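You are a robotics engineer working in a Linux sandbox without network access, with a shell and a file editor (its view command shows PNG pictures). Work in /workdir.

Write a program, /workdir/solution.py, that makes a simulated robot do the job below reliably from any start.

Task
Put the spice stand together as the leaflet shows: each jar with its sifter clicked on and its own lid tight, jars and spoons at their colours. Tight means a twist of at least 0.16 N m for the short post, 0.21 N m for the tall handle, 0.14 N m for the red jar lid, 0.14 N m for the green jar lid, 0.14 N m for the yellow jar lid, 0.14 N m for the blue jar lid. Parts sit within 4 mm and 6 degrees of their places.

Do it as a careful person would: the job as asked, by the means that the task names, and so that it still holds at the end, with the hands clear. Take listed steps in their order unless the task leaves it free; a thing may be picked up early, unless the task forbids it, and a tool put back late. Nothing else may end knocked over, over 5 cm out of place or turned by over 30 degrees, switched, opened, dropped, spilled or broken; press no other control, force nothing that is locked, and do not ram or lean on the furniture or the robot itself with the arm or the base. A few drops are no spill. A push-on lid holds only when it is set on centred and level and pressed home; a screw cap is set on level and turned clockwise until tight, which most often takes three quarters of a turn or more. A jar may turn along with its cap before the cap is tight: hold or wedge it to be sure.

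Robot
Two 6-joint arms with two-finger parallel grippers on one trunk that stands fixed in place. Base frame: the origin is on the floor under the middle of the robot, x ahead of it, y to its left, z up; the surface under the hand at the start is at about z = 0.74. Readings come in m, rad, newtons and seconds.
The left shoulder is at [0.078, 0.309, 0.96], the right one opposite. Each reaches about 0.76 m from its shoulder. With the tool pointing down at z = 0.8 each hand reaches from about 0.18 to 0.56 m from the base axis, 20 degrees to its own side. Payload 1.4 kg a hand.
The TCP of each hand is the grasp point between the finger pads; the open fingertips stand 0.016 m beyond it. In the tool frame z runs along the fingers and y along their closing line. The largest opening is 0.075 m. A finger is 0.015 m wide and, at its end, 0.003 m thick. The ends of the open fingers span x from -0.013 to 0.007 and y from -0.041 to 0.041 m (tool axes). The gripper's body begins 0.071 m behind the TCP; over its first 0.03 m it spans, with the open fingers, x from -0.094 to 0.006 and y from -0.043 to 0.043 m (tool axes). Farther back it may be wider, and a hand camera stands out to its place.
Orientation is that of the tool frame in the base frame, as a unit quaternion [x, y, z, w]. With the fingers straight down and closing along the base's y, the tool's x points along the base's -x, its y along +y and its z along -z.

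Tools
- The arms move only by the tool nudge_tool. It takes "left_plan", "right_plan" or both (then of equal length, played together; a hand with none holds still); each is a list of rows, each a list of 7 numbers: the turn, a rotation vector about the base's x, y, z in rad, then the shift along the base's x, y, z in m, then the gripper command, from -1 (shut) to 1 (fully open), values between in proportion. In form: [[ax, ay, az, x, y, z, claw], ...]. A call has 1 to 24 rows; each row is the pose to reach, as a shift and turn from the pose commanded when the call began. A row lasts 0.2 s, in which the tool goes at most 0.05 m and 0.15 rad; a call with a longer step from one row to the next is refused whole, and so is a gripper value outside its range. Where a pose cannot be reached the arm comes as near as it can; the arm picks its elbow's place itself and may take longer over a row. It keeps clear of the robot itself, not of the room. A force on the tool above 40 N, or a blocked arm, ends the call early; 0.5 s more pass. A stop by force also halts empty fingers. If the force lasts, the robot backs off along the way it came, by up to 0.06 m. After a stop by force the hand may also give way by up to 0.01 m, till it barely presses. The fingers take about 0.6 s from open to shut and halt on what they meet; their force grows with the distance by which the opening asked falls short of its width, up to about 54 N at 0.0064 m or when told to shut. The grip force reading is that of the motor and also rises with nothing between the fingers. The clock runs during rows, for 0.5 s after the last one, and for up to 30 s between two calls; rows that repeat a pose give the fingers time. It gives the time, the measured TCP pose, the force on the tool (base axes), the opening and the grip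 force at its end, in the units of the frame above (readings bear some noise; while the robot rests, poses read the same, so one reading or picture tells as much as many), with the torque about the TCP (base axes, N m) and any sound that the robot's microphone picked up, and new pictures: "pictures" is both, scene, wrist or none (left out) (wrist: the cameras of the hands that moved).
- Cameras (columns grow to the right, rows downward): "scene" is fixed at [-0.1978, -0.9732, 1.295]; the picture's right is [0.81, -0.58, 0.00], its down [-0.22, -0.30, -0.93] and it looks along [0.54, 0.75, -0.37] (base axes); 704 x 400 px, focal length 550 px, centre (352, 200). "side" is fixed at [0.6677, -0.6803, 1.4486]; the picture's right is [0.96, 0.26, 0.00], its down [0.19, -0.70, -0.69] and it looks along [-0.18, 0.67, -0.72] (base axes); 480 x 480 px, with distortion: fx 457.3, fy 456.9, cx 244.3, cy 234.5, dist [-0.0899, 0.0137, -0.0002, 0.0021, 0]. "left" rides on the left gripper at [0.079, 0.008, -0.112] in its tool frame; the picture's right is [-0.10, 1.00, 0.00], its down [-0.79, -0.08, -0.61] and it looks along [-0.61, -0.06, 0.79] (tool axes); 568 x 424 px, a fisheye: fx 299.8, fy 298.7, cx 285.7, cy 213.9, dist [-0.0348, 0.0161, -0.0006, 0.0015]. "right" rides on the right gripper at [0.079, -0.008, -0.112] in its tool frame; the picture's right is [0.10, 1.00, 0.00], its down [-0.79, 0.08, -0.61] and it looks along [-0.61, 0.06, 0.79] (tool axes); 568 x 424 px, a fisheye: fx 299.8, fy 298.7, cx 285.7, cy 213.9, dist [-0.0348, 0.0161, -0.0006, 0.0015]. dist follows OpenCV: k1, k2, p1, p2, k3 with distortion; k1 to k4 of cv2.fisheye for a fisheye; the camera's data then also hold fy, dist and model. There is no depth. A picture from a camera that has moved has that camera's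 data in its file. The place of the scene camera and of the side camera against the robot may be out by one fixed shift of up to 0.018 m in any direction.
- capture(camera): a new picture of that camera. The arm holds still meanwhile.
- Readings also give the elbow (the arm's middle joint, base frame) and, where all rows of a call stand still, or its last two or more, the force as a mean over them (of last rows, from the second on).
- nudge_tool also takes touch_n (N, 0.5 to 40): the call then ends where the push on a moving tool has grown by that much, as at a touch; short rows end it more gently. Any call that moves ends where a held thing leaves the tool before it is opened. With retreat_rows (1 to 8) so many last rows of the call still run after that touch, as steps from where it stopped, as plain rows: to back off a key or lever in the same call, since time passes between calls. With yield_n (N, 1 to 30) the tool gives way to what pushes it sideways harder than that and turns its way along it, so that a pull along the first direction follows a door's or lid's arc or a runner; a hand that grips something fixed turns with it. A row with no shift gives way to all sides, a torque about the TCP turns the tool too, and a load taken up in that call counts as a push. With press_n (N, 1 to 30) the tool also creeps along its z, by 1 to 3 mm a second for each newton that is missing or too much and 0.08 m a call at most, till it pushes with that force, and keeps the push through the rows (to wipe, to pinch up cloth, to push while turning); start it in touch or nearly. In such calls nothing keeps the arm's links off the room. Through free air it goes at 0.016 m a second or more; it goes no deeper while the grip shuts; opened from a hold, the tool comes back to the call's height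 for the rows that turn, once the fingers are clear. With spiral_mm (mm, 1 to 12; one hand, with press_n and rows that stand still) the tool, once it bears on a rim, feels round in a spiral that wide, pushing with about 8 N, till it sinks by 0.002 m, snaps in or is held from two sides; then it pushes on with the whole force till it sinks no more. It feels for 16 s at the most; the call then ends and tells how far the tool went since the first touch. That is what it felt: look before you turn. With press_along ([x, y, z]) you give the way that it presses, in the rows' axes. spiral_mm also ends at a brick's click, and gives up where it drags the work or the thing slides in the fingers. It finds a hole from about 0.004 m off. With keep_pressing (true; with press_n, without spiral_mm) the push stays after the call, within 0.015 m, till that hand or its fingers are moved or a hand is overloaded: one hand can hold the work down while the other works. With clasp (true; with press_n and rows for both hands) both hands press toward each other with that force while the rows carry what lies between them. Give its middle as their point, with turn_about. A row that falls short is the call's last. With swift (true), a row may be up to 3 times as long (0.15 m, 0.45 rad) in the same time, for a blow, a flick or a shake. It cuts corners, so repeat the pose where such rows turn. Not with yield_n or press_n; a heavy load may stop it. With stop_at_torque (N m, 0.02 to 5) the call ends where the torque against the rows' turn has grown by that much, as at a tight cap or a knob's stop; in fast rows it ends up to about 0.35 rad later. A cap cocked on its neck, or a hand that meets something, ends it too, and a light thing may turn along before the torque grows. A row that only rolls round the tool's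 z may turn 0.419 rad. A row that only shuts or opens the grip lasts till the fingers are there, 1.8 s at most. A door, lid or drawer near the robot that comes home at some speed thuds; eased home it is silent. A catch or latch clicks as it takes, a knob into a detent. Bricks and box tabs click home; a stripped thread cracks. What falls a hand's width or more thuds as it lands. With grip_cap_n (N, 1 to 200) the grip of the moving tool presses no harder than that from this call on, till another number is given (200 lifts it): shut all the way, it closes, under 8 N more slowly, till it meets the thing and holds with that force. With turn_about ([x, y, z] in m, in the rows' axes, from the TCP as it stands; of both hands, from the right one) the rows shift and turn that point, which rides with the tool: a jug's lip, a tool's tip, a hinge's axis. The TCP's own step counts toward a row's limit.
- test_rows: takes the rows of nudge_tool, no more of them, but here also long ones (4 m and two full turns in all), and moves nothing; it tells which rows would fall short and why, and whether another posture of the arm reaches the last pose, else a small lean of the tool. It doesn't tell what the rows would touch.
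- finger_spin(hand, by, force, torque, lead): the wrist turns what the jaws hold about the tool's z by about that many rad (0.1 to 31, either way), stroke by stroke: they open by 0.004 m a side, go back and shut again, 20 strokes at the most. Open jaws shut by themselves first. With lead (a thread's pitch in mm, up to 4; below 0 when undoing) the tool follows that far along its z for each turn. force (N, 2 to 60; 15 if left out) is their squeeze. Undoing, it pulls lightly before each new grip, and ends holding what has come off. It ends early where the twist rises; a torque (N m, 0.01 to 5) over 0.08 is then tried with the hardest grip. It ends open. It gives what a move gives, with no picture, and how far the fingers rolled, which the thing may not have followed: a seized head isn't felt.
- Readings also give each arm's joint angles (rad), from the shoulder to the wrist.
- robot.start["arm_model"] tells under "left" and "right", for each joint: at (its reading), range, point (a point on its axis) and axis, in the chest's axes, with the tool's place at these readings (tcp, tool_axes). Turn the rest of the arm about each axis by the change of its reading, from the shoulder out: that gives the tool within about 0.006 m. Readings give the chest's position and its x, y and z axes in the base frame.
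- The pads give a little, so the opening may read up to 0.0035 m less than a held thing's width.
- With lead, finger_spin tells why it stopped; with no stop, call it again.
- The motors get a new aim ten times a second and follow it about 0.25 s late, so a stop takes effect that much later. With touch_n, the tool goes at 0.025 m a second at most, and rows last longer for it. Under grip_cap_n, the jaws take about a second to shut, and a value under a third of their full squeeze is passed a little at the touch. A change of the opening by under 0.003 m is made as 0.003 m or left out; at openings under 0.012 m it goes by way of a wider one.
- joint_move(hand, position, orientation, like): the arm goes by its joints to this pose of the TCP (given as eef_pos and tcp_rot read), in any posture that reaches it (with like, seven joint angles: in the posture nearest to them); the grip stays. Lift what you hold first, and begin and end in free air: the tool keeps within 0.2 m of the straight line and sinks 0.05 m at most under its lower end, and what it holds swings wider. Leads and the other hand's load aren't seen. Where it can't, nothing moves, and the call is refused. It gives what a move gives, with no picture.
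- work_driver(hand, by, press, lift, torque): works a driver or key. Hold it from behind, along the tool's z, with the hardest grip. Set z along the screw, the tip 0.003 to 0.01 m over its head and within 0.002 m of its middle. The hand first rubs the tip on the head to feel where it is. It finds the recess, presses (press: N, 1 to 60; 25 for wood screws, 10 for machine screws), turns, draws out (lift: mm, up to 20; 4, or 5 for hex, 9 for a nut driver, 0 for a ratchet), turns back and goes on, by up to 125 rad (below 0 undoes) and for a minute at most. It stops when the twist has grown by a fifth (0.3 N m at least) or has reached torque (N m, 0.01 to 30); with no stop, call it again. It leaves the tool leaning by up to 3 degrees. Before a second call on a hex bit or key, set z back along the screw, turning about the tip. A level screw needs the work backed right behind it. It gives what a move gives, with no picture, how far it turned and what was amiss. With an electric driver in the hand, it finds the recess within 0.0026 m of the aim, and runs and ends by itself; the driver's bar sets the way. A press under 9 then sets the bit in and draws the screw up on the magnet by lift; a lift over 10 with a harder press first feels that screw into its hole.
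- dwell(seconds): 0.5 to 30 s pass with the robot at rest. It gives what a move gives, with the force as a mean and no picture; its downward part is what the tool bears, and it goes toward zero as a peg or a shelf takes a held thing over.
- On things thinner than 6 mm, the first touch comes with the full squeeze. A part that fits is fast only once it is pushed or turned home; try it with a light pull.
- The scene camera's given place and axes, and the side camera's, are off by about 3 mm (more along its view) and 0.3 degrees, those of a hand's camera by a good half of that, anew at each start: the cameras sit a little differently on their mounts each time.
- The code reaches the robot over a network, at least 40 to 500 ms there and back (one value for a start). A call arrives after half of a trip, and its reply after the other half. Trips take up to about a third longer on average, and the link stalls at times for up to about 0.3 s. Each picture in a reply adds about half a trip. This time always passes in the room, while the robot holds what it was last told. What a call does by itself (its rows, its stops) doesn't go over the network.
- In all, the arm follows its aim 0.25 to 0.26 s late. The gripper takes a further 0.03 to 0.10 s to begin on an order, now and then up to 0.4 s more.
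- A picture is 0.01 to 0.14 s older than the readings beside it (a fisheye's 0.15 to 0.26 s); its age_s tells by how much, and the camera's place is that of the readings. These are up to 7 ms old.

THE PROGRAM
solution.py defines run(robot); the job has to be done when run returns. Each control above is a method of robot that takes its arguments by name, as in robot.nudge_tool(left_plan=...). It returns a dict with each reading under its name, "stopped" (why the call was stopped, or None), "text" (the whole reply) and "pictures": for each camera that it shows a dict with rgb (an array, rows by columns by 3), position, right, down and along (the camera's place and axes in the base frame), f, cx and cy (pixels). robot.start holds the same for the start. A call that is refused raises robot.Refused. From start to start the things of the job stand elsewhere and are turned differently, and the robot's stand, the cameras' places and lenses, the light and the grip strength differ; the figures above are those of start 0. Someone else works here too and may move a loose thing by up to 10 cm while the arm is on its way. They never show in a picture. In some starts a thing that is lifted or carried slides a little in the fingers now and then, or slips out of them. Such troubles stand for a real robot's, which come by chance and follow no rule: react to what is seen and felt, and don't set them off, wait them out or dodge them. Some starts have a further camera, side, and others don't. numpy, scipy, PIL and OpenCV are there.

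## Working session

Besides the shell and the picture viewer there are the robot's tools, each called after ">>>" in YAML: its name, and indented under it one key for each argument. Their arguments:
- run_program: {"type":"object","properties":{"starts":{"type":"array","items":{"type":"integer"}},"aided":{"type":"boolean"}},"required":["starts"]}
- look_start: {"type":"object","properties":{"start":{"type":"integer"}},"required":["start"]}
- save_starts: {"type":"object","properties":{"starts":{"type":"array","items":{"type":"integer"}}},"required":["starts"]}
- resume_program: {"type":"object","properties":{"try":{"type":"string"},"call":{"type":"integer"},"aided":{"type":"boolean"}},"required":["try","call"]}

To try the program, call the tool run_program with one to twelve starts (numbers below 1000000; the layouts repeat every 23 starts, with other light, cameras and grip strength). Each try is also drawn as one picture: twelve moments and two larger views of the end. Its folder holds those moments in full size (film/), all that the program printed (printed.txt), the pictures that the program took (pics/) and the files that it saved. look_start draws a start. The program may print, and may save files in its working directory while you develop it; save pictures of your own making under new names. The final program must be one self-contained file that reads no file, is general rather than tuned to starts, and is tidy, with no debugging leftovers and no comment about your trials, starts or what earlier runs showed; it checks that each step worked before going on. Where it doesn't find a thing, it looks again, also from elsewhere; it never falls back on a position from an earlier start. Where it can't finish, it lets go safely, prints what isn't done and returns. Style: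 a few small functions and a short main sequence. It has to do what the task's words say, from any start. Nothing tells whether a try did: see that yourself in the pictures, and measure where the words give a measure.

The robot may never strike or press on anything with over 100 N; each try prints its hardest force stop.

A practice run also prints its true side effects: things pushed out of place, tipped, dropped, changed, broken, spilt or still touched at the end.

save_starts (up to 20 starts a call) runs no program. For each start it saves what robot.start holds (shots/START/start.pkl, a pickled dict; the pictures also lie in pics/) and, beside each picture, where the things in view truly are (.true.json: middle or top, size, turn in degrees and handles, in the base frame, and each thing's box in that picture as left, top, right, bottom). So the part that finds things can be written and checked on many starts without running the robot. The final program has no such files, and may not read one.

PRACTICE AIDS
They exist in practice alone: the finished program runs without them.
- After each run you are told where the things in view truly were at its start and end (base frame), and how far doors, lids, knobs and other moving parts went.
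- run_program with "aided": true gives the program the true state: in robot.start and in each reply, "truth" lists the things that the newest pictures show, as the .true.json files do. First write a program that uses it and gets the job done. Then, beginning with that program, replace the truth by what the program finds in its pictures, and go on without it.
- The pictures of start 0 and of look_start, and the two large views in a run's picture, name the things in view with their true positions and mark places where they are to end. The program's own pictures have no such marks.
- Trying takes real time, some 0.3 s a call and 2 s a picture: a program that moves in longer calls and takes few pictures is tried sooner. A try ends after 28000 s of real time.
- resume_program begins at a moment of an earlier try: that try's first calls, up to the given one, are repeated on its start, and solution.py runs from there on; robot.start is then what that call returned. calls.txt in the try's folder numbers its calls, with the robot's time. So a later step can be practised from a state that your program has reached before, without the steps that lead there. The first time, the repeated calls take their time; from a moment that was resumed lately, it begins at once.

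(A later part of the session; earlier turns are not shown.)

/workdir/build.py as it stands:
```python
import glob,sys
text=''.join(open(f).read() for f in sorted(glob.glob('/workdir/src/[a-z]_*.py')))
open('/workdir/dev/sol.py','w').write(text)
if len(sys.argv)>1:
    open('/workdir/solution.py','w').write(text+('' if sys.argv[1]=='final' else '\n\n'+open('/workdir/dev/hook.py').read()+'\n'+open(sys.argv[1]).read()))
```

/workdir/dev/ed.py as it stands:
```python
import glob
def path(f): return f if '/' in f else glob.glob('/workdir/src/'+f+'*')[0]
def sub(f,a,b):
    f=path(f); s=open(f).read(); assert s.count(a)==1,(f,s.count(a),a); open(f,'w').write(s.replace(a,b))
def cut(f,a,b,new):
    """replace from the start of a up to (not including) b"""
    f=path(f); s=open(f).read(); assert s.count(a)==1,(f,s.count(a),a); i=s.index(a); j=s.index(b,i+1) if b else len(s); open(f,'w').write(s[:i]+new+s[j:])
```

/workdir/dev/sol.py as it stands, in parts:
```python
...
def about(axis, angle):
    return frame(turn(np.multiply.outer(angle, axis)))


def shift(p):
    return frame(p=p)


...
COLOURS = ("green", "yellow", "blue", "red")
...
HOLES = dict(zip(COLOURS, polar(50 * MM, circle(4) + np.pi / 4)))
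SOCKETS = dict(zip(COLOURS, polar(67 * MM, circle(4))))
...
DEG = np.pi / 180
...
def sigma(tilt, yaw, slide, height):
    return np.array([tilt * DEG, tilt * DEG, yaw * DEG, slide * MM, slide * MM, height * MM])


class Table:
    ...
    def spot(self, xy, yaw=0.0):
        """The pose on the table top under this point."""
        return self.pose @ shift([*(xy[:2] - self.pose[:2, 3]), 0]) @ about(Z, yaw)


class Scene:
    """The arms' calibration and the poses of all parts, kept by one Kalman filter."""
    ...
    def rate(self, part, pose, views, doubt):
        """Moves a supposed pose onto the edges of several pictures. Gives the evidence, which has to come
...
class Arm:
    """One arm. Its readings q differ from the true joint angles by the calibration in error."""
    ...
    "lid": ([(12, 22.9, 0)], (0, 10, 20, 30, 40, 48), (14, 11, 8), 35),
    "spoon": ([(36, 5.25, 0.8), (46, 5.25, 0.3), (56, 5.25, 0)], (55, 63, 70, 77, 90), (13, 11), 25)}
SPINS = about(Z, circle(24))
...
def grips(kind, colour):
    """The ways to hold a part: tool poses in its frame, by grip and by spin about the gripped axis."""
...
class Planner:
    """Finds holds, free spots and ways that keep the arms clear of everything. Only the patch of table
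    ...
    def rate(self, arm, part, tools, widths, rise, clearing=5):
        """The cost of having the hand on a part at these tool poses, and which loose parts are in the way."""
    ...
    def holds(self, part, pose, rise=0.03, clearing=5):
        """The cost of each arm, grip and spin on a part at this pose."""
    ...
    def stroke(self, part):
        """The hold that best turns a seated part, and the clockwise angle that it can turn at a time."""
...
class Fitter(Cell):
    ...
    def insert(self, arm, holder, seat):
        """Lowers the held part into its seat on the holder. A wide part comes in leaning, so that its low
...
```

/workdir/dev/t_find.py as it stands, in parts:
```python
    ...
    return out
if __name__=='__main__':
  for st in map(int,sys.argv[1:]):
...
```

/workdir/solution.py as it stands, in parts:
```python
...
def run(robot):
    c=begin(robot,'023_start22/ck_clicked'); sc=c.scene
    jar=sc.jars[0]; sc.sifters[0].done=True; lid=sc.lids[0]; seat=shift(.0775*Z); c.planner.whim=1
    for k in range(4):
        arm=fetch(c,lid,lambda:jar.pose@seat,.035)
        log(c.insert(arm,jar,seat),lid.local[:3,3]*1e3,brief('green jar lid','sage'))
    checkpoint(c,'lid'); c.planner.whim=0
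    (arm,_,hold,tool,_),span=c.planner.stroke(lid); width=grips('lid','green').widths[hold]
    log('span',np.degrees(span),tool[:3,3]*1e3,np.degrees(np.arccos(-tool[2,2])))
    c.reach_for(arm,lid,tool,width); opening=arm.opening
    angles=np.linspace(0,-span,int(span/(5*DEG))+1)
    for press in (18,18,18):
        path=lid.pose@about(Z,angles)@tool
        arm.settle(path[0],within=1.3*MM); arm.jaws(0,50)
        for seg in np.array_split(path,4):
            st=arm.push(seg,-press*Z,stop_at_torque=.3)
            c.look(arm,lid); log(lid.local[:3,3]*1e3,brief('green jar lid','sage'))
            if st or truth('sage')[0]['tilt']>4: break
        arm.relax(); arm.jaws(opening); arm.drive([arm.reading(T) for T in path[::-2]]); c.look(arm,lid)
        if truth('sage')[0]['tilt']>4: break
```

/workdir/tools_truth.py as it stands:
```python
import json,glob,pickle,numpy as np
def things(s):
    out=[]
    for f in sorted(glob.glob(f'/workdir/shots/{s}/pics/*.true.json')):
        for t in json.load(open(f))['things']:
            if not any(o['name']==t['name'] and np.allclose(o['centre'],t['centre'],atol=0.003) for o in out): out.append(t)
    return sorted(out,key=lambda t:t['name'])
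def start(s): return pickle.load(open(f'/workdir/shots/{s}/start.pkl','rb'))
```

```bash
cd /workdir; grep -v "look\|settle" runs/027_start22/printed.txt | cut -c1-210 | head -34
```

```text
[110 240s] r green lid h12 tilt-30 pitch30 incl0 -> up [0.36, -0.15]
[126 272s]   push [-0. -0. -2.] off [ 1.  -2.8  5.9] rot [-0.1 -0.1 -0. ] F [0.7, 1.3, 5.8] M [-0.02, 0.2, 0.01]
[130 280s]   push [-0. -0. -2.] off [-1.5 -1.  -2.2] rot [ 0.8  1.1 -0.3] F [-0.9, 0.3, 0.6] M [0.02, 0.05, -0.01]
[131 282s]   push [-0. -0. -4.] off [-3.3 -0.9  2.4] rot [0.2 1.  0. ] F [-1.1, 0.5, 9.1] M [0.0, 0.1, 0.01]
[135 288s] 0.9047619047619048 [-1.6 -1.5 81. ] green jar lid [0.371, -0.146] z[0.837, 0.858] yaw 36.0 tilt 0; sage spice jar [0.371, -0.146] z[0.756, 0.847] yaw -127.0 tilt 0;
[135 288s] l green lid h12 tilt-40 pitch40 incl1 -> up [0.36, -0.15]
[157 329s]   push [-0. -0. -2.] off [-6.2  8.  -7.1] rot [2.6 1.3 0.3] F [1.0, 0.5, 3.3] M [0.22, 0.03, -0.02]
[158 332s]   push [-0. -0. -4.] off [-6.2  7.7  0.6] rot [2.1 1.4 0.2] F [0.7, -0.6, 6.0] M [0.24, 0.12, 0.01]
[162 338s] 0.11904761904761904 [ 0.   0.  80.5] green jar lid [0.367, -0.129] z[0.837, 0.858] yaw 50.0 tilt 0; sage spice jar [0.367, -0.129] z[0.756, 0.847] yaw -112.0 tilt 0;
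[162 338s] r green lid h12 tilt-0 pitch1 incl0 -> up [0.36, -0.15]
Traceback (most recent call last):
  File "solution.py", line 8, in run
    arm=fetch(c,lid,lambda:jar.pose@seat,.035)
  File "/workdir/dev/hook.py", line 67, in fetch
    g=seat(); m=c.planner.next_move(part,[g],rise); log(describe(m)); c.pick(m)
                                                                      ~~~~~~^^^
  File "/workdir/dev/sol.py", line 1302, in pick
    self.reach_for(arm, part, move.tool, width)
    ~~~~~~~~~~~~~~^^^^^^^^^^^^^^^^^^^^^^^^^^^^^
  File "/workdir/dev/sol.py", line 1284, in reach_for
    raise Trouble(f"the {part.name} is not where it was")
sol.Trouble: the green lid is not where it was
```

```bash
cd /workdir; sed -i 's/for k in range(4):/for k in range(1):/; s/; c.planner.whim=1//' solution.py; sed -i "s/    checkpoint(c,'lid'); c.planner.whim=0/    checkpoint(c,'lid'); sc.loosen(jar,sigma(0,0,2,0)); c.look(arm,jar)/" solution.py; cat solution.py | head -12 | tail -6
```

```text
    for k in range(1):
        arm=fetch(c,lid,lambda:jar.pose@seat,.035)
        log(c.insert(arm,jar,seat),lid.local[:3,3]*1e3,brief('green jar lid','sage'))
    checkpoint(c,'lid'); sc.loosen(jar,sigma(0,0,2,0)); c.look(arm,jar)
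    (arm,_,hold,tool,_),span=c.planner.stroke(lid); width=grips('lid','green').widths[hold]
    log('span',np.degrees(span),tool[:3,3]*1e3,np.degrees(np.arccos(-tool[2,2])))
```

>>> resume_program:
  try: "023_start22"
  call: 110
  aided: true

```text
start 22: the program ran to its end; ended at 457 s after 95 calls; force stops 0; side effects: sc lid1 is still touched; picture: runs/028_start22/film.png
truly, at the start (base frame, m): spice stand base middle [0.375, -0.095, 0.754], turned -93.0 degrees; holder plate middle [0.507, 0.104, 0.763], turned -90.0 degrees; paprika spice jar middle [0.212, -0.213, 0.785], turned -95.0 degrees; red measuring spoon middle [0.217, 0.148, 0.746], turned 176.0 degrees; sage spice jar middle [0.311, -0.237, 0.785], turned 127.0 degrees; green measuring spoon middle [0.274, 0.172, 0.746], turned 176.0 degrees; mustard spice jar middle [0.427, -0.233, 0.785], turned -91.0 degrees; yellow measuring spoon middle [0.338, 0.17, 0.745], turned 180.0 degrees; allspice spice jar middle [0.627, -0.26, 0.785], turned 142.0 degrees; blue measuring spoon middle [0.381, 0.137, 0.745], turned 177.0 degrees; short post middle [0.236, 0.044, 0.753], turned -91.0 degrees; tall handle middle [0.551, -0.352, 0.753], turned -21.0 degrees; white sifter middle [0.236, -0.101, 0.744], turned -105.0 degrees; red jar lid middle [0.511, -0.224, 0.75], turned 113.0 degrees; white sifter middle [0.297, 0.07, 0.744], turned 21.0 degrees; green jar lid middle [0.408, -0.321, 0.75], turned 84.0 degrees
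truly, at the end (base frame, m): spice stand base middle [0.375, -0.095, 0.754], turned -93.0 degrees; holder plate middle [0.507, 0.104, 0.763], turned -90.0 degrees; paprika spice jar middle [0.212, -0.213, 0.785], turned -95.0 degrees; red measuring spoon middle [0.217, 0.148, 0.746], turned 176.0 degrees; sage spice jar middle [0.376, -0.122, 0.804], turned 141.0 degrees; green measuring spoon middle [0.274, 0.172, 0.746], turned 176.0 degrees; mustard spice jar middle [0.427, -0.233, 0.785], turned -91.0 degrees; yellow measuring spoon middle [0.338, 0.17, 0.745], turned 180.0 degrees; allspice spice jar middle [0.627, -0.26, 0.785], turned 142.0 degrees; blue measuring spoon middle [0.381, 0.137, 0.745], turned 177.0 degrees; short post middle [0.236, 0.044, 0.753], turned -91.0 degrees; tall handle middle [0.551, -0.352, 0.753], turned -21.0 degrees; white sifter middle [0.236, -0.101, 0.744], turned -105.0 degrees; red jar lid middle [0.511, -0.224, 0.75], turned 113.0 degrees; white sifter middle [0.297, 0.07, 0.744], turned 21.0 degrees; green jar lid middle [0.37, -0.12, 0.844], turned -34.0 degrees
 [0.375, -0.143] z[0.833, 0.856] yaw -96.0 tilt 1; sage spice jar [0.374, -0.143] z[0.756, 0.848] yaw -148.0 tilt 1;
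[181 395s]   push [ -0.  -0. -18.] off [-0.7  1.4 -3.8] rot [-0.1 -0.2  0.6] F [1.3, 1.9, 14.3] M [-0.15, 0.1, 0.07]
[182 396s]   look green lid 0.28 moved [-0.1 -0.1 -0. ] 0.0deg low: green jar 0.23
[182 396s] [-0.1  0.  80.7] green jar lid [0.374, -0.145] z[0.833, 0.856] yaw -151.0 tilt 2; sage spice jar [0.374, -0.143] z[0.756, 0.848] yaw -148.0 tilt 2;
[183 400s]   push [ -0.  -0. -18.] off [-1.4  1.8 -4.1] rot [-0.1  0.2  0.6] F [3.4, 2.2, 14.3] M [-0.2, 0.22, 0.05]
[184 401s]   look green lid 0.35 moved [ 0.   0.  -0.1] 0.0deg low: green jar 0.18
[184 401s] [-0.1  0.  80.7] green jar lid [0.373, -0.145] z[0.832, 0.855] yaw 159.0 tilt 2; sage spice jar [0.374, -0.144] z[0.755, 0.848] yaw -149.0 tilt 2;
[189 416s]   look green lid 0.10 moved [0.1 0.  0.1] 0.0deg low: green jar 0.20
[191 418s]   settle 2 [-1.1  0.4 -0.1] bias [-0.4 -3.  -0.9  1.7  0.6 -1.9] spare 0.32
[193 425s]   push [ -0.  -0. -18.] off [-2.4  2.5 -3.1] rot [0.4 0.6 0.7] F [-2.2, -1.9, 14.8] M [-0.07, 0.22, 0.05]
[194 426s]   look green lid 0.78 moved [-0.  -0.1 -0. ] 0.1deg low: green jar 0.41
[194 426s] [-0.1  0.  80.7] green jar lid [0.371, -0.142] z[0.832, 0.855] yaw 110.0 tilt 2; sage spice jar [0.372, -0.143] z[0.755, 0.849] yaw -150.0 tilt 2;
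[195 430s]   push [ -0.  -0. -18.] off [-1.   2.7 -3.8] rot [0.5 0.6 0.2] F [-3.9, -1.4, 15.3] M [0.2, 0.06, 0.06]
[196 431s]   look green lid 0.61 moved [-0.1  0.  -0. ] 0.2deg low: green jar 0.28
[196 431s] [-0.1  0.1 80.6] green jar lid [0.373, -0.142] z[0.831, 0.854] yaw 55.0 tilt 1; sage spice jar [0.373, -0.143] z[0.756, 0.848] yaw -154.0 tilt 1;
[197 435s]   push [ -0.  -0. -18.] off [-1.5  9.  -4.3] rot [1.9 0.1 1.2] F [1.7, 3.6, 12.8] M [-0.03, -0.04, 0.15]
[198 436s]   look green lid 0.12 moved [-0.  -0.  -0.1] 0.0deg low: green jar 0.18
[198 436s] [-0.1  0.1 80.6] green jar lid [0.374, -0.136] z[0.831, 0.854] yaw 1.0 tilt 2; sage spice jar [0.372, -0.136] z[0.756, 0.848] yaw 176.0 tilt 2;
[199 441s]   push [ -0.  -0. -18.] off [ 9.2 12.5 -3.9] rot [ 2.7 -2.5  1.1] F [3.6, 3.6, 11.5] M [0.08, 0.03, 0.09]
[200 442s]   look green lid 0.06 moved [ 0.  0. -0.] 0.0deg low: green jar 0.16
[200 442s] [-0.1  0.1 80.6] green jar lid [0.385, -0.134] z[0.83, 0.855] yaw -49.0 tilt 3; sage spice jar [0.386, -0.131] z[0.755, 0.85] yaw 126.0 tilt 3;
[205 457s]   look green lid 0.15 moved [0.  0.  0.1] 0.0deg low: green jar 0.10
```

```bash
cd /workdir; grep -v "look\|settle" runs/028_start22/printed.txt | cut -c1-210 | head -24
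```

```text
[110 240s] r green lid h12 tilt-0 pitch0 incl0 -> up [0.36, -0.15]
[125 274s]   push [-0. -0. -2.] off [3.4 0.8 5.1] rot [-0.5 -1.3  0.1] F [1.6, 1.6, 3.1] M [-0.06, -0.05, -0.03]
[130 282s]   push [-0. -0. -2.] off [2.3 0.1 4.8] rot [-0.7 -1.   0.2] F [1.0, 1.8, 4.6] M [-0.08, -0.01, 0.0]
[134 291s]   push [-0. -0. -2.] off [ 1.9 -3.4  4.1] rot [-1.9 -1.2  0.1] F [0.2, 0.4, 3.8] M [-0.18, -0.08, 0.03]
[139 300s]   push [-0. -0. -2.] off [ 0.7 -0.2  5. ] rot [-1.3 -1.   0.2] F [2.5, 2.5, 3.8] M [-0.17, 0.02, -0.03]
[143 307s]   push [-0. -0. -2.] off [0.8 2.1 5. ] rot [-0.4 -0.8  0.2] F [1.3, 1.1, 4.5] M [-0.07, 0.03, -0.02]
[147 315s]   push [-0. -0. -2.] off [-1.3  1.8 -2.1] rot [-0.3 -0.2  0.1] F [1.0, 1.4, -0.6] M [-0.01, -0.06, 0.01]
[148 318s]   push [-0. -0. -4.] off [-2.4  1.   1.4] rot [0.2 0.6 0. ] F [1.1, 0.4, 6.9] M [0.08, 0.11, 0.0]
[152 324s] 0.25 [ 0.  -0.  80.5] green jar lid [0.37, -0.147] z[0.837, 0.858] yaw -142.0 tilt 0; sage spice jar [0.37, -0.147] z[0.756, 0.847] yaw -127.0 tilt 0;
[152 324s] CHECKPOINT lid real 104 cpu 4 pics 18 moves 82
[153 325s] span 210.00000000000003 [ 0. -0. 20.] 0.0
[162 343s]   push [ -0.  -0. -18.] off [-1.7  1.2 -4.6] rot [0.  0.6 0.5] F [-3.2, -2.0, 14.7] M [-0.04, -0.08, 0.06]
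[163 344s] [ 0.4 -0.5 82.6] green jar lid [0.371, -0.146] z[0.836, 0.858] yaw 168.0 tilt 1; sage spice jar [0.371, -0.146] z[0.756, 0.848] yaw -129.0 tilt 1;
[164 349s]   push [ -0.  -0. -18.] off [-1.3  1.1 -4.7] rot [-0.1  0.6  0.1] F [-2.2, 0.5, 14.5] M [-0.12, -0.04, 0.03]
[165 350s] [ 0.1 -0.4 82.1] green jar lid [0.372, -0.146] z[0.836, 0.858] yaw 113.0 tilt 1; sage spice jar [0.371, -0.146] z[0.756, 0.848] yaw -133.0 tilt 1;
[166 354s]   push [ -0.  -0. -18.] off [-2.7  1.3 -6.2] rot [-0.3  0.7  0.6] F [1.1, 2.2, 12.5] M [-0.16, 0.09, 0.06]
[167 355s] [-0.1 -0.1 81.4] green jar lid [0.371, -0.146] z[0.835, 0.857] yaw 58.0 tilt 1; sage spice jar [0.371, -0.145] z[0.756, 0.847] yaw -135.0 tilt 1;
[168 359s]   push [ -0.  -0. -18.] off [-3.4  1.7 -6.7] rot [-0.1  0.6  1. ] F [3.8, 2.9, 13.0] M [-0.09, 0.2, 0.05]
[169 360s] [-0.2  0.2 81. ] green jar lid [0.371, -0.146] z[0.835, 0.856] yaw 9.0 tilt 1; sage spice jar [0.371, -0.146] z[0.756, 0.847] yaw -136.0 tilt 0;
[177 384s]   push [ -0.  -0. -18.] off [-0.8  1.7 -2.7] rot [-0.   0.2  0.5] F [-3.8, -1.6, 14.7] M [0.0, -0.18, 0.03]
[178 385s] [-0.1  0.  80.7] green jar lid [0.373, -0.144] z[0.834, 0.856] yaw -41.0 tilt 1; sage spice jar [0.372, -0.145] z[0.756, 0.848] yaw -138.0 tilt 1;
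[179 390s]   push [ -0.  -0. -18.] off [ 1.3  2.4 -2.7] rot [-0.2  0.   0.4] F [-3.7, 1.4, 16.4] M [-0.21, -0.17, 0.03]
[180 390s] [-0.1  0.  80.7] green jar lid [0.375, -0.143] z[0.833, 0.856] yaw -96.0 tilt 1; sage spice jar [0.374, -0.143] z[0.756, 0.848] yaw -148.0 tilt 1;
[181 395s]   push [ -0.  -0. -18.] off [-0.7  1.4 -3.8] rot [-0.1 -0.2  0.6] F [1.3, 1.9, 14.3] M [-0.15, 0.1, 0.07]
```

```bash
cd /workdir
cat > dev/t_stand.py <<'EOF'
import sys,time; sys.path[:0]=['/workdir/dev','/workdir']
from sol import *
from tools_truth import start
class R:
    def __init__(s,st): s.start=st
S=start(22); arms=[Arm(R(S),h) for h in('left','right')]
def stand(c,yaw):
    sc=Scene(arms); pl=Planner(sc); z=sigma(0,0,0,0); B=sc.table.spot(np.array(c),yaw)
    def put(p,T): sc.put(p,T,sc.table,z); p.done=True
    put(sc.base,B); put(sc.post,B@shift(.016*Z)); put(sc.plate,B@shift(.056*Z)); put(sc.handle,B@shift(.064*Z))
    for k,col in enumerate(COLOURS):
        put(sc.jars[k],B@shift(HOLES[col]+.016*Z)); put(sc.lids[k],B@shift(HOLES[col]+.094*Z))
    return sc,pl,B
def span(pl,p):
    try: m,s=pl.stroke(p); return '%s%3.0f/%2.0f'%(m.arm.hand[0],np.degrees(s),np.degrees(np.arccos(-m.tool[2,2])))
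    except Trouble: return '   --  '
if __name__=='__main__':
  for c in [(x,y) for x in (.30,.35,.40,.45,.5) for y in (0,-.1,-.2)]:
    row={}; sp={}; t=time.time()
    for yaw in (0,30,60):
        sc,pl,B=stand(c,yaw*DEG)
        for k,col in enumerate(COLOURS):
            row[(yaw+45+90*k)%360]=span(pl,sc.lids[k])
            sp[(yaw+90*k)%360]=min(pl.holds(sc.spoons[k],B@shift(SOCKETS[col]+.016*Z)@about(Z,a),.065,np.inf).min() for a in [0])
    print(c,'H',span(pl,sc.handle),'|',*[row[a] for a in sorted(row)],'%.0fs'%(time.time()-t)); print('      spoons',*['%d:%.0f'%(a,sp[a]) for a in sorted(sp)])
EOF
python3 dev/t_stand.py
```

```text
(0.3, 0) H l165/15 | r 90/10 r 90/10 r 90/10 r120/ 0 r 90/ 0 l 90/30 r 90/30 l 90/nan l120/nan l 90/10 l 90/10 l 90/10 6s
      spoons 0:inf 30:inf 60:inf 90:inf 120:inf 150:inf 180:inf 210:4 240:3 270:inf 300:inf 330:inf
(0.3, -0.1) H r210/ 0 | r120/ 0 r120/ 0 r120/ 0 r105/ 0 r 90/10 r 75/10 r105/40 r120/40 r 90/40 r 90/10 r 90/ 0 r120/ 0 5s
      spoons 0:inf 30:inf 60:4 90:inf 120:inf 150:inf 180:inf 210:inf 240:4 270:inf 300:inf 330:inf
(0.3, -0.2) H r195/ 0 | r150/10 r150/10 r120/ 0 r105/10 r 90/10 r 75/20 r105/40 r105/40 r 90/20 r 90/10 r120/10 r150/10 4s
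      spoons 0:inf 30:inf 60:3 90:inf 120:inf 150:inf 180:inf 210:inf 240:inf 270:inf 300:inf 330:inf
(0.35, 0) H l150/15 | r 90/10 r 90/10 r 90/10 r 90/10 l120/40 l 90/40 r 90/40 r120/40 l 90/10 l 90/10 l 90/10 l 90/10 5s
      spoons 0:inf 30:inf 60:inf 90:inf 120:inf 150:inf 180:inf 210:3 240:3 270:inf 300:inf 330:inf
(0.35, -0.1) H r210/ 0 | r120/ 0 r120/ 0 r120/ 0 r105/ 0 r 75/ 0 l 90/40 r 90/40 r120/40 r 75/40 r 75/10 r 90/ 0 r120/ 0 4s
      spoons 0:inf 30:inf 60:inf 90:inf 120:inf 150:inf 180:inf 210:4 240:3 270:inf 300:inf 330:inf
(0.35, -0.2) H r210/ 0 | r120/ 0 r120/ 0 r120/ 0 r 90/ 0 r 90/10 r 90/40 r120/40 r105/40 r 75/10 r 90/10 r105/ 0 r120/ 0 4s
      spoons 0:inf 30:inf 60:3 90:inf 120:inf 150:inf 180:inf 210:inf 240:3 270:inf 300:inf 330:inf
(0.4, 0) H l135/30 | r 60/20 l 75/10 r 60/20 l 90/40 l120/48 l 90/40 r 90/40 r120/48 r 90/40 l 60/20 r 75/10 l 60/20 4s
      spoons 0:inf 30:inf 60:inf 90:4 120:inf 150:inf 180:4 210:3 240:3 270:inf 300:inf 330:inf
(0.4, -0.1) H r150/15 | r 90/10 r 90/10 r 90/10 r105/ 0 l120/48 l 75/40 r120/40 r120/40 r 75/40 r 75/nan r105/ 0 r 90/10 4s
      spoons 0:inf 30:inf 60:inf 90:3 120:inf 150:inf 180:3 210:3 240:3 270:inf 300:inf 330:inf
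(0.4, -0.2) H r210/ 0 | r120/ 0 r120/ 0 r105/ 0 r 90/ 0 l 90/48 r105/40 r120/40 r 90/40 r 75/10 r 90/nan r105/ 0 r120/ 0 3s
      spoons 0:inf 30:inf 60:inf 90:3 120:inf 150:inf 180:3 210:3 240:3 270:inf 300:inf 330:inf
(0.45, 0) H l135/42 | r 45/20 r 60/20 l 60/48 l 90/48 l120/48 l105/48 r105/48 r120/48 r 90/48 r 60/48 l 60/20 l 45/20 3s
      spoons 0:inf 30:inf 60:inf 90:3 120:3 150:3 180:3 210:3 240:3 270:inf 300:inf 330:inf
(0.45, -0.1) H r135/30 | r 90/10 r 90/10 r 90/10 l 90/48 l120/48 l 90/48 r120/48 r105/48 r 90/40 r 75/nan r 90/10 r 90/10 3s
      spoons 0:inf 30:inf 60:inf 90:3 120:3 150:4 180:3 210:3 240:3 270:inf 300:inf 330:inf
(0.45, -0.2) H r150/15 | r 90/10 r 90/10 r120/ 0 r 90/ 0 l105/48 r 90/40 r120/48 r 90/40 r 60/nan r 90/nan r120/ 0 r 90/10 3s
      spoons 0:inf 30:inf 60:inf 90:3 120:3 150:inf 180:3 210:3 240:3 270:inf 300:inf 330:inf
(0.5, 0) H r105/42 | r 30/30 r 30/30 l 45/48 l 90/48 l120/48 l105/48 r105/48 r120/48 r 90/48 r 45/48 l 30/30 l 30/30 2s
      spoons 0:inf 30:inf 60:inf 90:3 120:3 150:3 180:3 210:3 240:3 270:inf 300:inf 330:inf
(0.5, -0.1) H r120/30 | r 60/20 r 60/20 r 45/20 l 90/48 l120/48 l 90/48 r120/48 r105/48 r 75/48 r 45/48 r 30/20 r 45/20 2s
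      spoons 0:inf 30:inf 60:inf 90:3 120:3 150:3 180:3 210:3 240:3 270:inf 300:inf 330:inf
(0.5, -0.2) H r120/30 | r 60/20 r 60/20 r 75/10 l 75/48 r 75/48 r105/48 r120/48 r 90/40 r 75/40 r 75/10 r 75/10 r 60/20 3s
      spoons 0:inf 30:inf 60:inf 90:3 120:3 150:4 180:3 210:3 240:3 270:inf 300:inf 330:inf/workdir/dev/t_stand.py:15: RuntimeWarning: invalid value encountered in arccos
  try: m,s=pl.stroke(p); return '%s%3.0f/%2.0f'%(m.arm.hand[0],np.degrees(s),np.degrees(np.arccos(-m.tool[2,2])))
```

```bash
cd /workdir; ls runs/023_start22/pics | head -8; python3 - <<'EOF'
import cv2,glob,numpy as np
fs=[f for r in ('009_start2','009_start3','009_start14') for f in sorted(glob.glob(f'/workdir/runs/{r}/pics/*.png')) if '000_' not in f]
print(len(fs))
best=[]
for f in fs:
    im=cv2.imread(f); top=im[:330]; w=((top.min(2)>170)&(top.max(2).astype(int)-top.min(2)<40)).mean(); best.append((w,f))
ims=[cv2.imread(f)[::-1,::-1] for w,f in sorted(best)[::-1][:6]]; print([f[-30:] for w,f in sorted(best)[::-1][:6]])
cv2.imwrite('/workdir/pics/a.jpg',np.vstack([np.hstack(ims[:3]),np.hstack(ims[3:])]))
EOF
```

```text
000_left.json
000_left.png
000_right.json
000_right.png
000_scene.json
000_scene.png
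000_side.json
000_side.png
48
['s/009_start2/pics/020_left.png', 's/009_start3/pics/020_left.png', '/009_start2/pics/011_right.png', '009_start14/pics/011_right.png', '/009_start2/pics/007_right.png', 's/009_start3/pics/021_left.png']
```

View /workdir/pics/a.jpg

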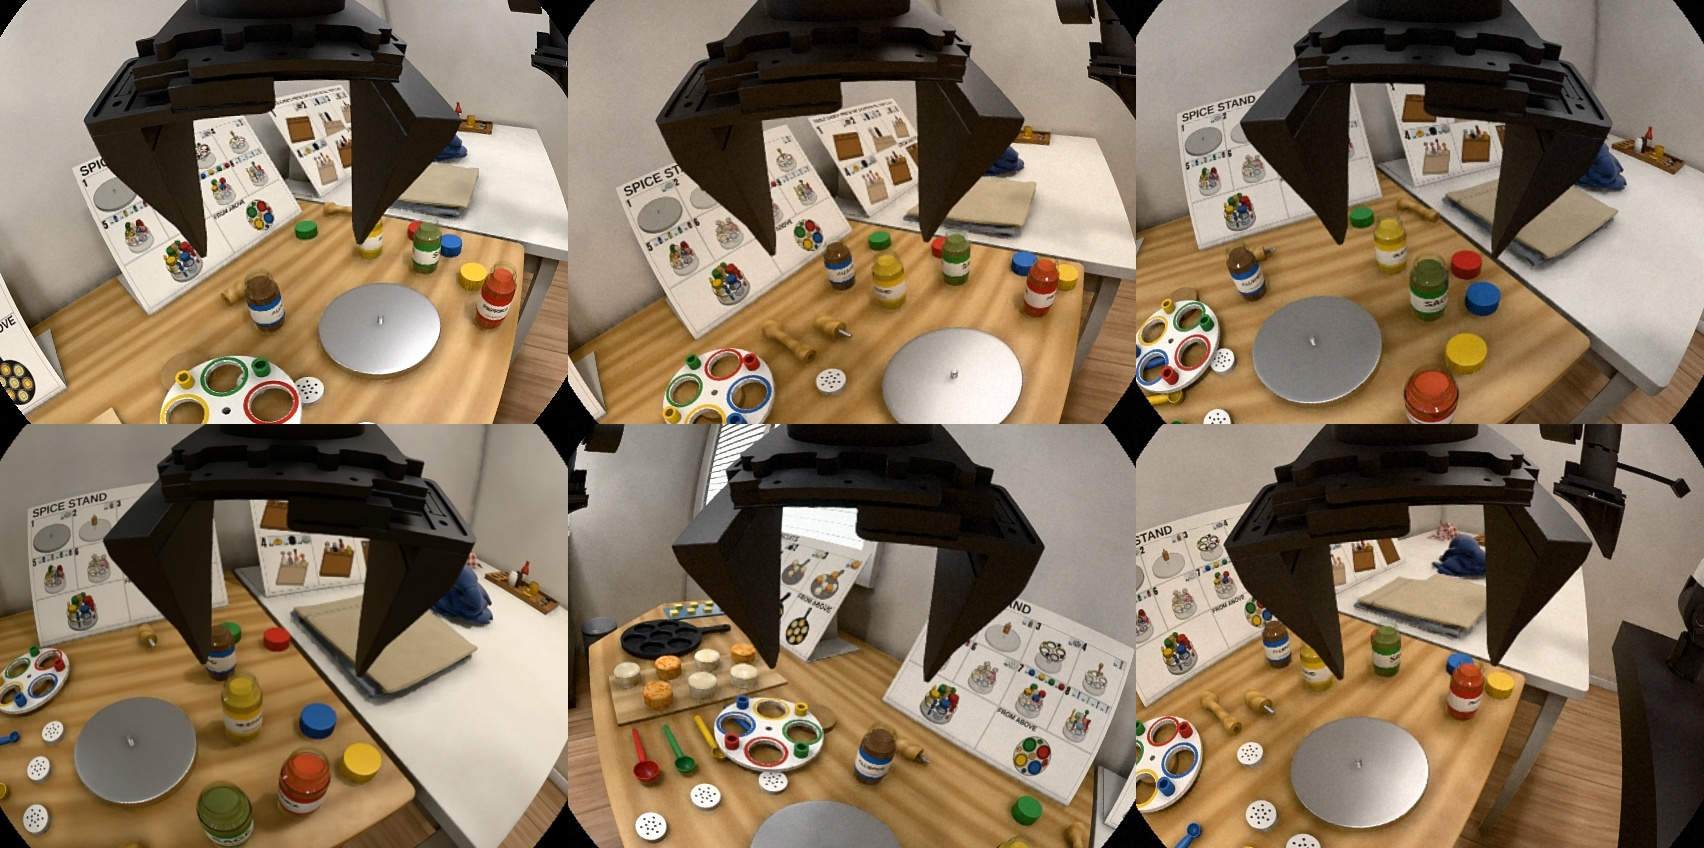

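```bash
cd /workdir; python3 - <<'EOF'
import cv2,glob,numpy as np
fs=[f for f in sorted(glob.glob('/workdir/runs/00[0-8]*/pics/*.png')+glob.glob('/workdir/runs/01[0-4]*/pics/*.png')) if 'left' in f or 'right' in f]
best=[]
for f in fs:
    top=cv2.imread(f)[:330]; white=((top.min(2)>150)&(top.max(2).astype(int)-top.min(2)<45)); e=cv2.Canny(top,80,160)>0
    best.append(((cv2.blur(white*1.,(41,41))>.55)[e].sum(),f))
best=sorted(best)[::-1][:4]; print(best)
ims=[cv2.resize(cv2.imread(f)[::-1,::-1],None,fx=1.5,fy=1.5,interpolation=cv2.INTER_CUBIC) for w,f in best]
cv2.imwrite('/workdir/pics/a.jpg',np.vstack([np.hstack(ims[:2]),np.hstack(ims[2:])]))
EOF
```

```text
[(np.int64(5878), '/workdir/runs/005_start0/pics/008_right.png'), (np.int64(4799), '/workdir/runs/006_start0/pics/107_left.png'), (np.int64(4755), '/workdir/runs/006_start0/pics/119_left.png'), (np.int64(4721), '/workdir/runs/006_start0/pics/110_left.png')]
```

View /workdir/pics/a.jpg

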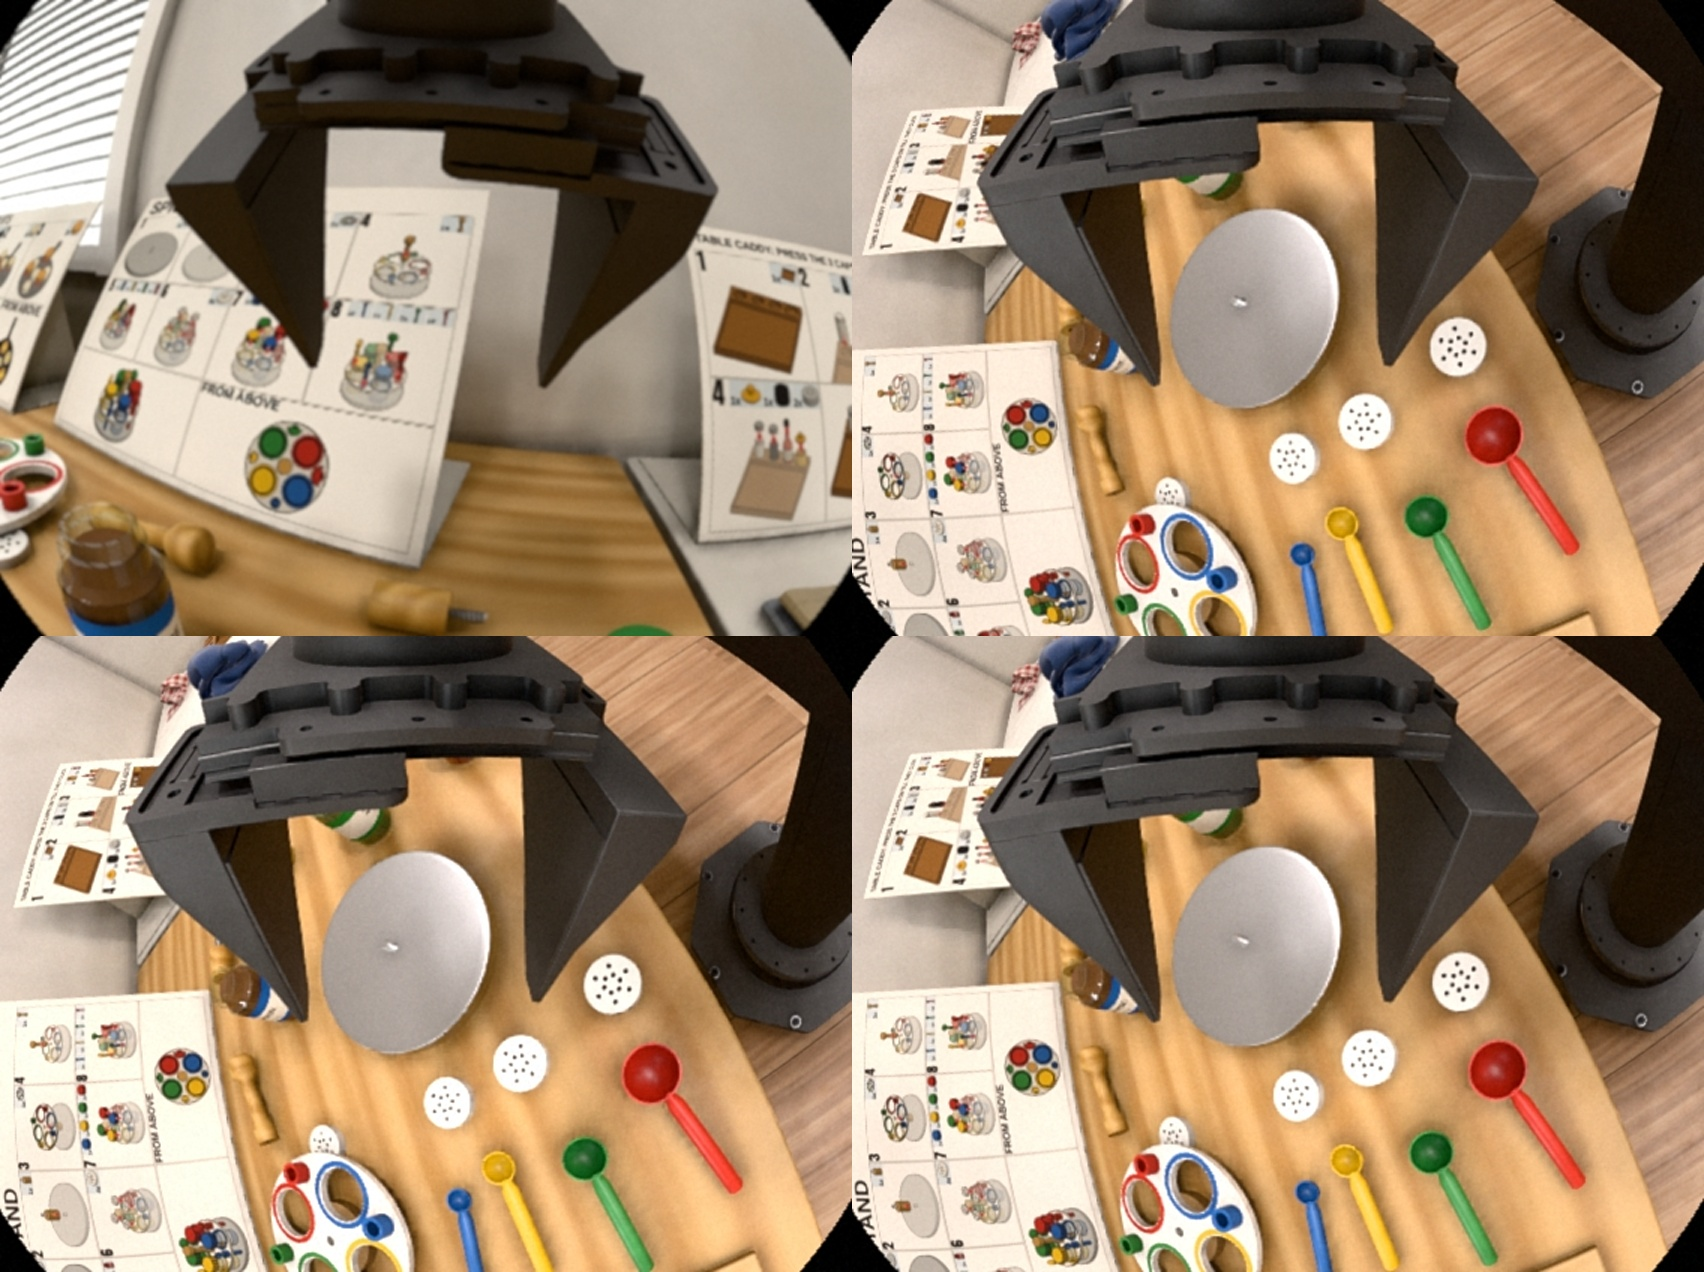

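```bash
cd /workdir; python3 - <<'EOF'
import sys; sys.path.insert(0,'dev')
from ed import *
sub('f_','"spoon": ([(36, 5.25, 0.8), (46, 5.25, 0.3), (56, 5.25, 0)], (55, 63, 70, 77, 90), (13, 11), 25)}','"spoon": ([(58, 5.25, 0)], (48, 55, 62, 69, 76, 90), (13, 11), 30)}')
EOF
python3 build.py; cat > dev/t_spoon.py <<'EOF'
from t_stand import *
g=grips('spoon','red'); tilt=np.degrees(np.arccos(-g.tools[:,0,2,2]))*np.sign(g.tools[:,0,2,0]); print(tilt.round(),np.isfinite(g.costs).sum(1))
for c in [(x,y) for x in (.33,.40,.45,.5,.55) for y in (0,-.1,-.2)]:
    row={}
    for yaw in (0,22.5,45,67.5):
        sc,pl,B=stand(c,yaw*DEG)
        for k,col in enumerate(COLOURS):
            goal=B@shift(SOCKETS[col]+.031*Z); tools=(goal@g.tools).reshape(-1,4,4)
            C=np.array([pl.rate(a,sc.spoons[k],tools,np.full(len(tools),.0105),.06,np.inf)[0].reshape(-1,24) for a in arms])
            a,i,j=np.unravel_index(C.argmin(),C.shape)
            row[(yaw+90*k)%360]='%s%+3.0f:%.1f'%('lr'[a],tilt[i],C.min()) if np.isfinite(C.min()) else '   --   '
    if c==(.33,0): print('            ',*['%8.0f'%a for a in sorted(row)])
    print('%.2f %5.2f  '%c,*[row[a] for a in sorted(row)])
EOF
cd dev; python3 t_spoon.py
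```

```text
[ 90.  90.  76.  76.  69.  69.  62.  62.  55.  55.  48.  48. -76. -90.
 -90.] [24 24 24 24 24 24 24 24 24 24 24 24  1 24 24]
                    0       22       45       68       90      112      135      158      180      202      225      248      270      292      315      338
0.33  0.00   l+48:0.9 l+48:0.4 l+48:0.4 l+48:0.4 l+48:0.4 l+48:0.4 l+55:0.6 l-76:2.3    --    r-76:2.3 r+55:0.6 r+48:0.4 r+48:0.4 r+48:0.4 r+48:0.4 r+48:0.4
0.33 -0.10   l+55:0.7 l+48:0.4 l+48:0.4 l+48:0.4 l+48:0.4 l+55:0.6 l-76:0.7 l-76:1.5    --    r+62:1.0 r+48:0.4 r+48:0.4 r+48:0.4 r+48:0.4 r+48:0.4 r+55:0.6
0.33 -0.20   l-76:1.6 l-76:0.9 l+48:0.5 r+48:0.7 r+48:0.4 l+55:0.6 l-76:0.7 l-76:0.9    --    r+55:0.6 r+48:0.4 r+48:0.4 r+48:0.4 r+48:0.4 r+48:0.4 r+48:0.8
0.40  0.00      --    l+55:0.6 l+48:0.4 l+48:0.4 l+48:0.4 l+48:0.4 l+55:0.6 l+48:0.9    --    r+48:0.9 r+55:0.6 l+48:0.4 r+48:0.4 r+48:0.4 r+48:0.4 r+55:0.6
0.40 -0.10      --    l-76:1.0 l-76:0.7 l+48:0.4 l+48:0.5 r+48:0.4 r+48:0.4 r+48:0.5 r+48:0.4 r+48:0.7 r+48:0.4 r+48:0.4 r+48:0.4 r+48:0.4 r+48:0.4 r+55:0.6
0.40 -0.20      --    l-76:0.9 l-76:0.7 r+55:0.6 r+48:0.4 r+48:0.4 r+48:0.4 r+48:0.4 r+48:0.4 r+48:0.4 r+48:0.4 r+48:0.4 r+48:0.4 r+48:0.4 r+55:0.6 r+48:1.9
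0.45  0.00      --    l+55:0.6 l-76:0.9 l+48:0.4 l+48:0.4 l+48:0.4 l+55:0.6 l+48:0.4 r+48:0.4 r+48:0.4 r+55:0.6 r+48:0.4 r+48:0.4 r+48:0.4 r-76:0.9 r+55:0.6
0.45 -0.10      --    l-76:1.1 l-76:0.7 l-76:0.7 l+48:0.4 r+48:0.4 r+48:0.4 l+48:0.4 r+48:0.4 r+55:0.6 r+48:0.4 r+48:0.4 r+48:0.4 r+48:0.4 r+48:0.4 r+48:1.1
0.45 -0.20      --    l-76:1.0 l-76:0.7 r+55:0.6 r+48:0.4 r+48:0.4 r+48:0.4 r+48:0.4 r+48:0.4 r+48:0.4 r+48:0.4 r+48:0.4 r+48:0.4 r+48:0.4 r+55:0.6    --   
0.50  0.00      --       --    l-76:0.9 l+48:0.5 l+48:0.7 l+48:0.4 l+55:0.6 r+48:0.5 r+48:0.4 l+48:0.5 r+55:0.6 r+48:0.4 r+48:0.7 r+48:0.5 r-76:0.9    --   
0.50 -0.10      --    l-76:1.4 l-76:0.7 l-76:0.7 l-76:0.7 r+48:0.4 r+48:0.5 r+48:0.4 r+48:0.4 r+55:0.6 r+48:0.4 r+48:0.4 r+48:0.4 r+48:0.4 r+48:0.5    --   
0.50 -0.20      --       --    l-76:0.8 r+55:0.6 r+48:0.4 r+48:0.4 r+48:0.4 r+48:0.4 r+48:0.4 r+55:0.6 r+48:0.4 r+48:0.4 r+48:0.4 r+48:0.4 r+55:0.6    --   
0.55  0.00      --       --    l-76:0.9 l-76:0.7 l+48:0.6 l+48:0.5 r-76:0.7 l+55:0.6 r+48:0.4 r+55:0.6 r-76:0.7 r+48:0.5 r+48:0.6 r-76:0.7 r-76:0.9    --   
0.55 -0.10      --       --    l-76:0.9 l-76:0.7 l-76:0.7 r+48:0.4 l-76:0.7 r+48:0.4 r+48:0.4 r-76:0.7 r+48:0.4 r+48:0.4 r-76:0.7 r+48:0.4 r-76:1.2    --   
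0.55 -0.20      --       --    l-76:1.1 l-76:0.7 r+48:0.6 r+48:0.4 r+48:0.4 r+48:0.4 r+55:0.6 r+55:0.6 r+48:0.4 r+48:0.4 r+48:0.4 r+48:0.6 r+55:1.0    --   
```

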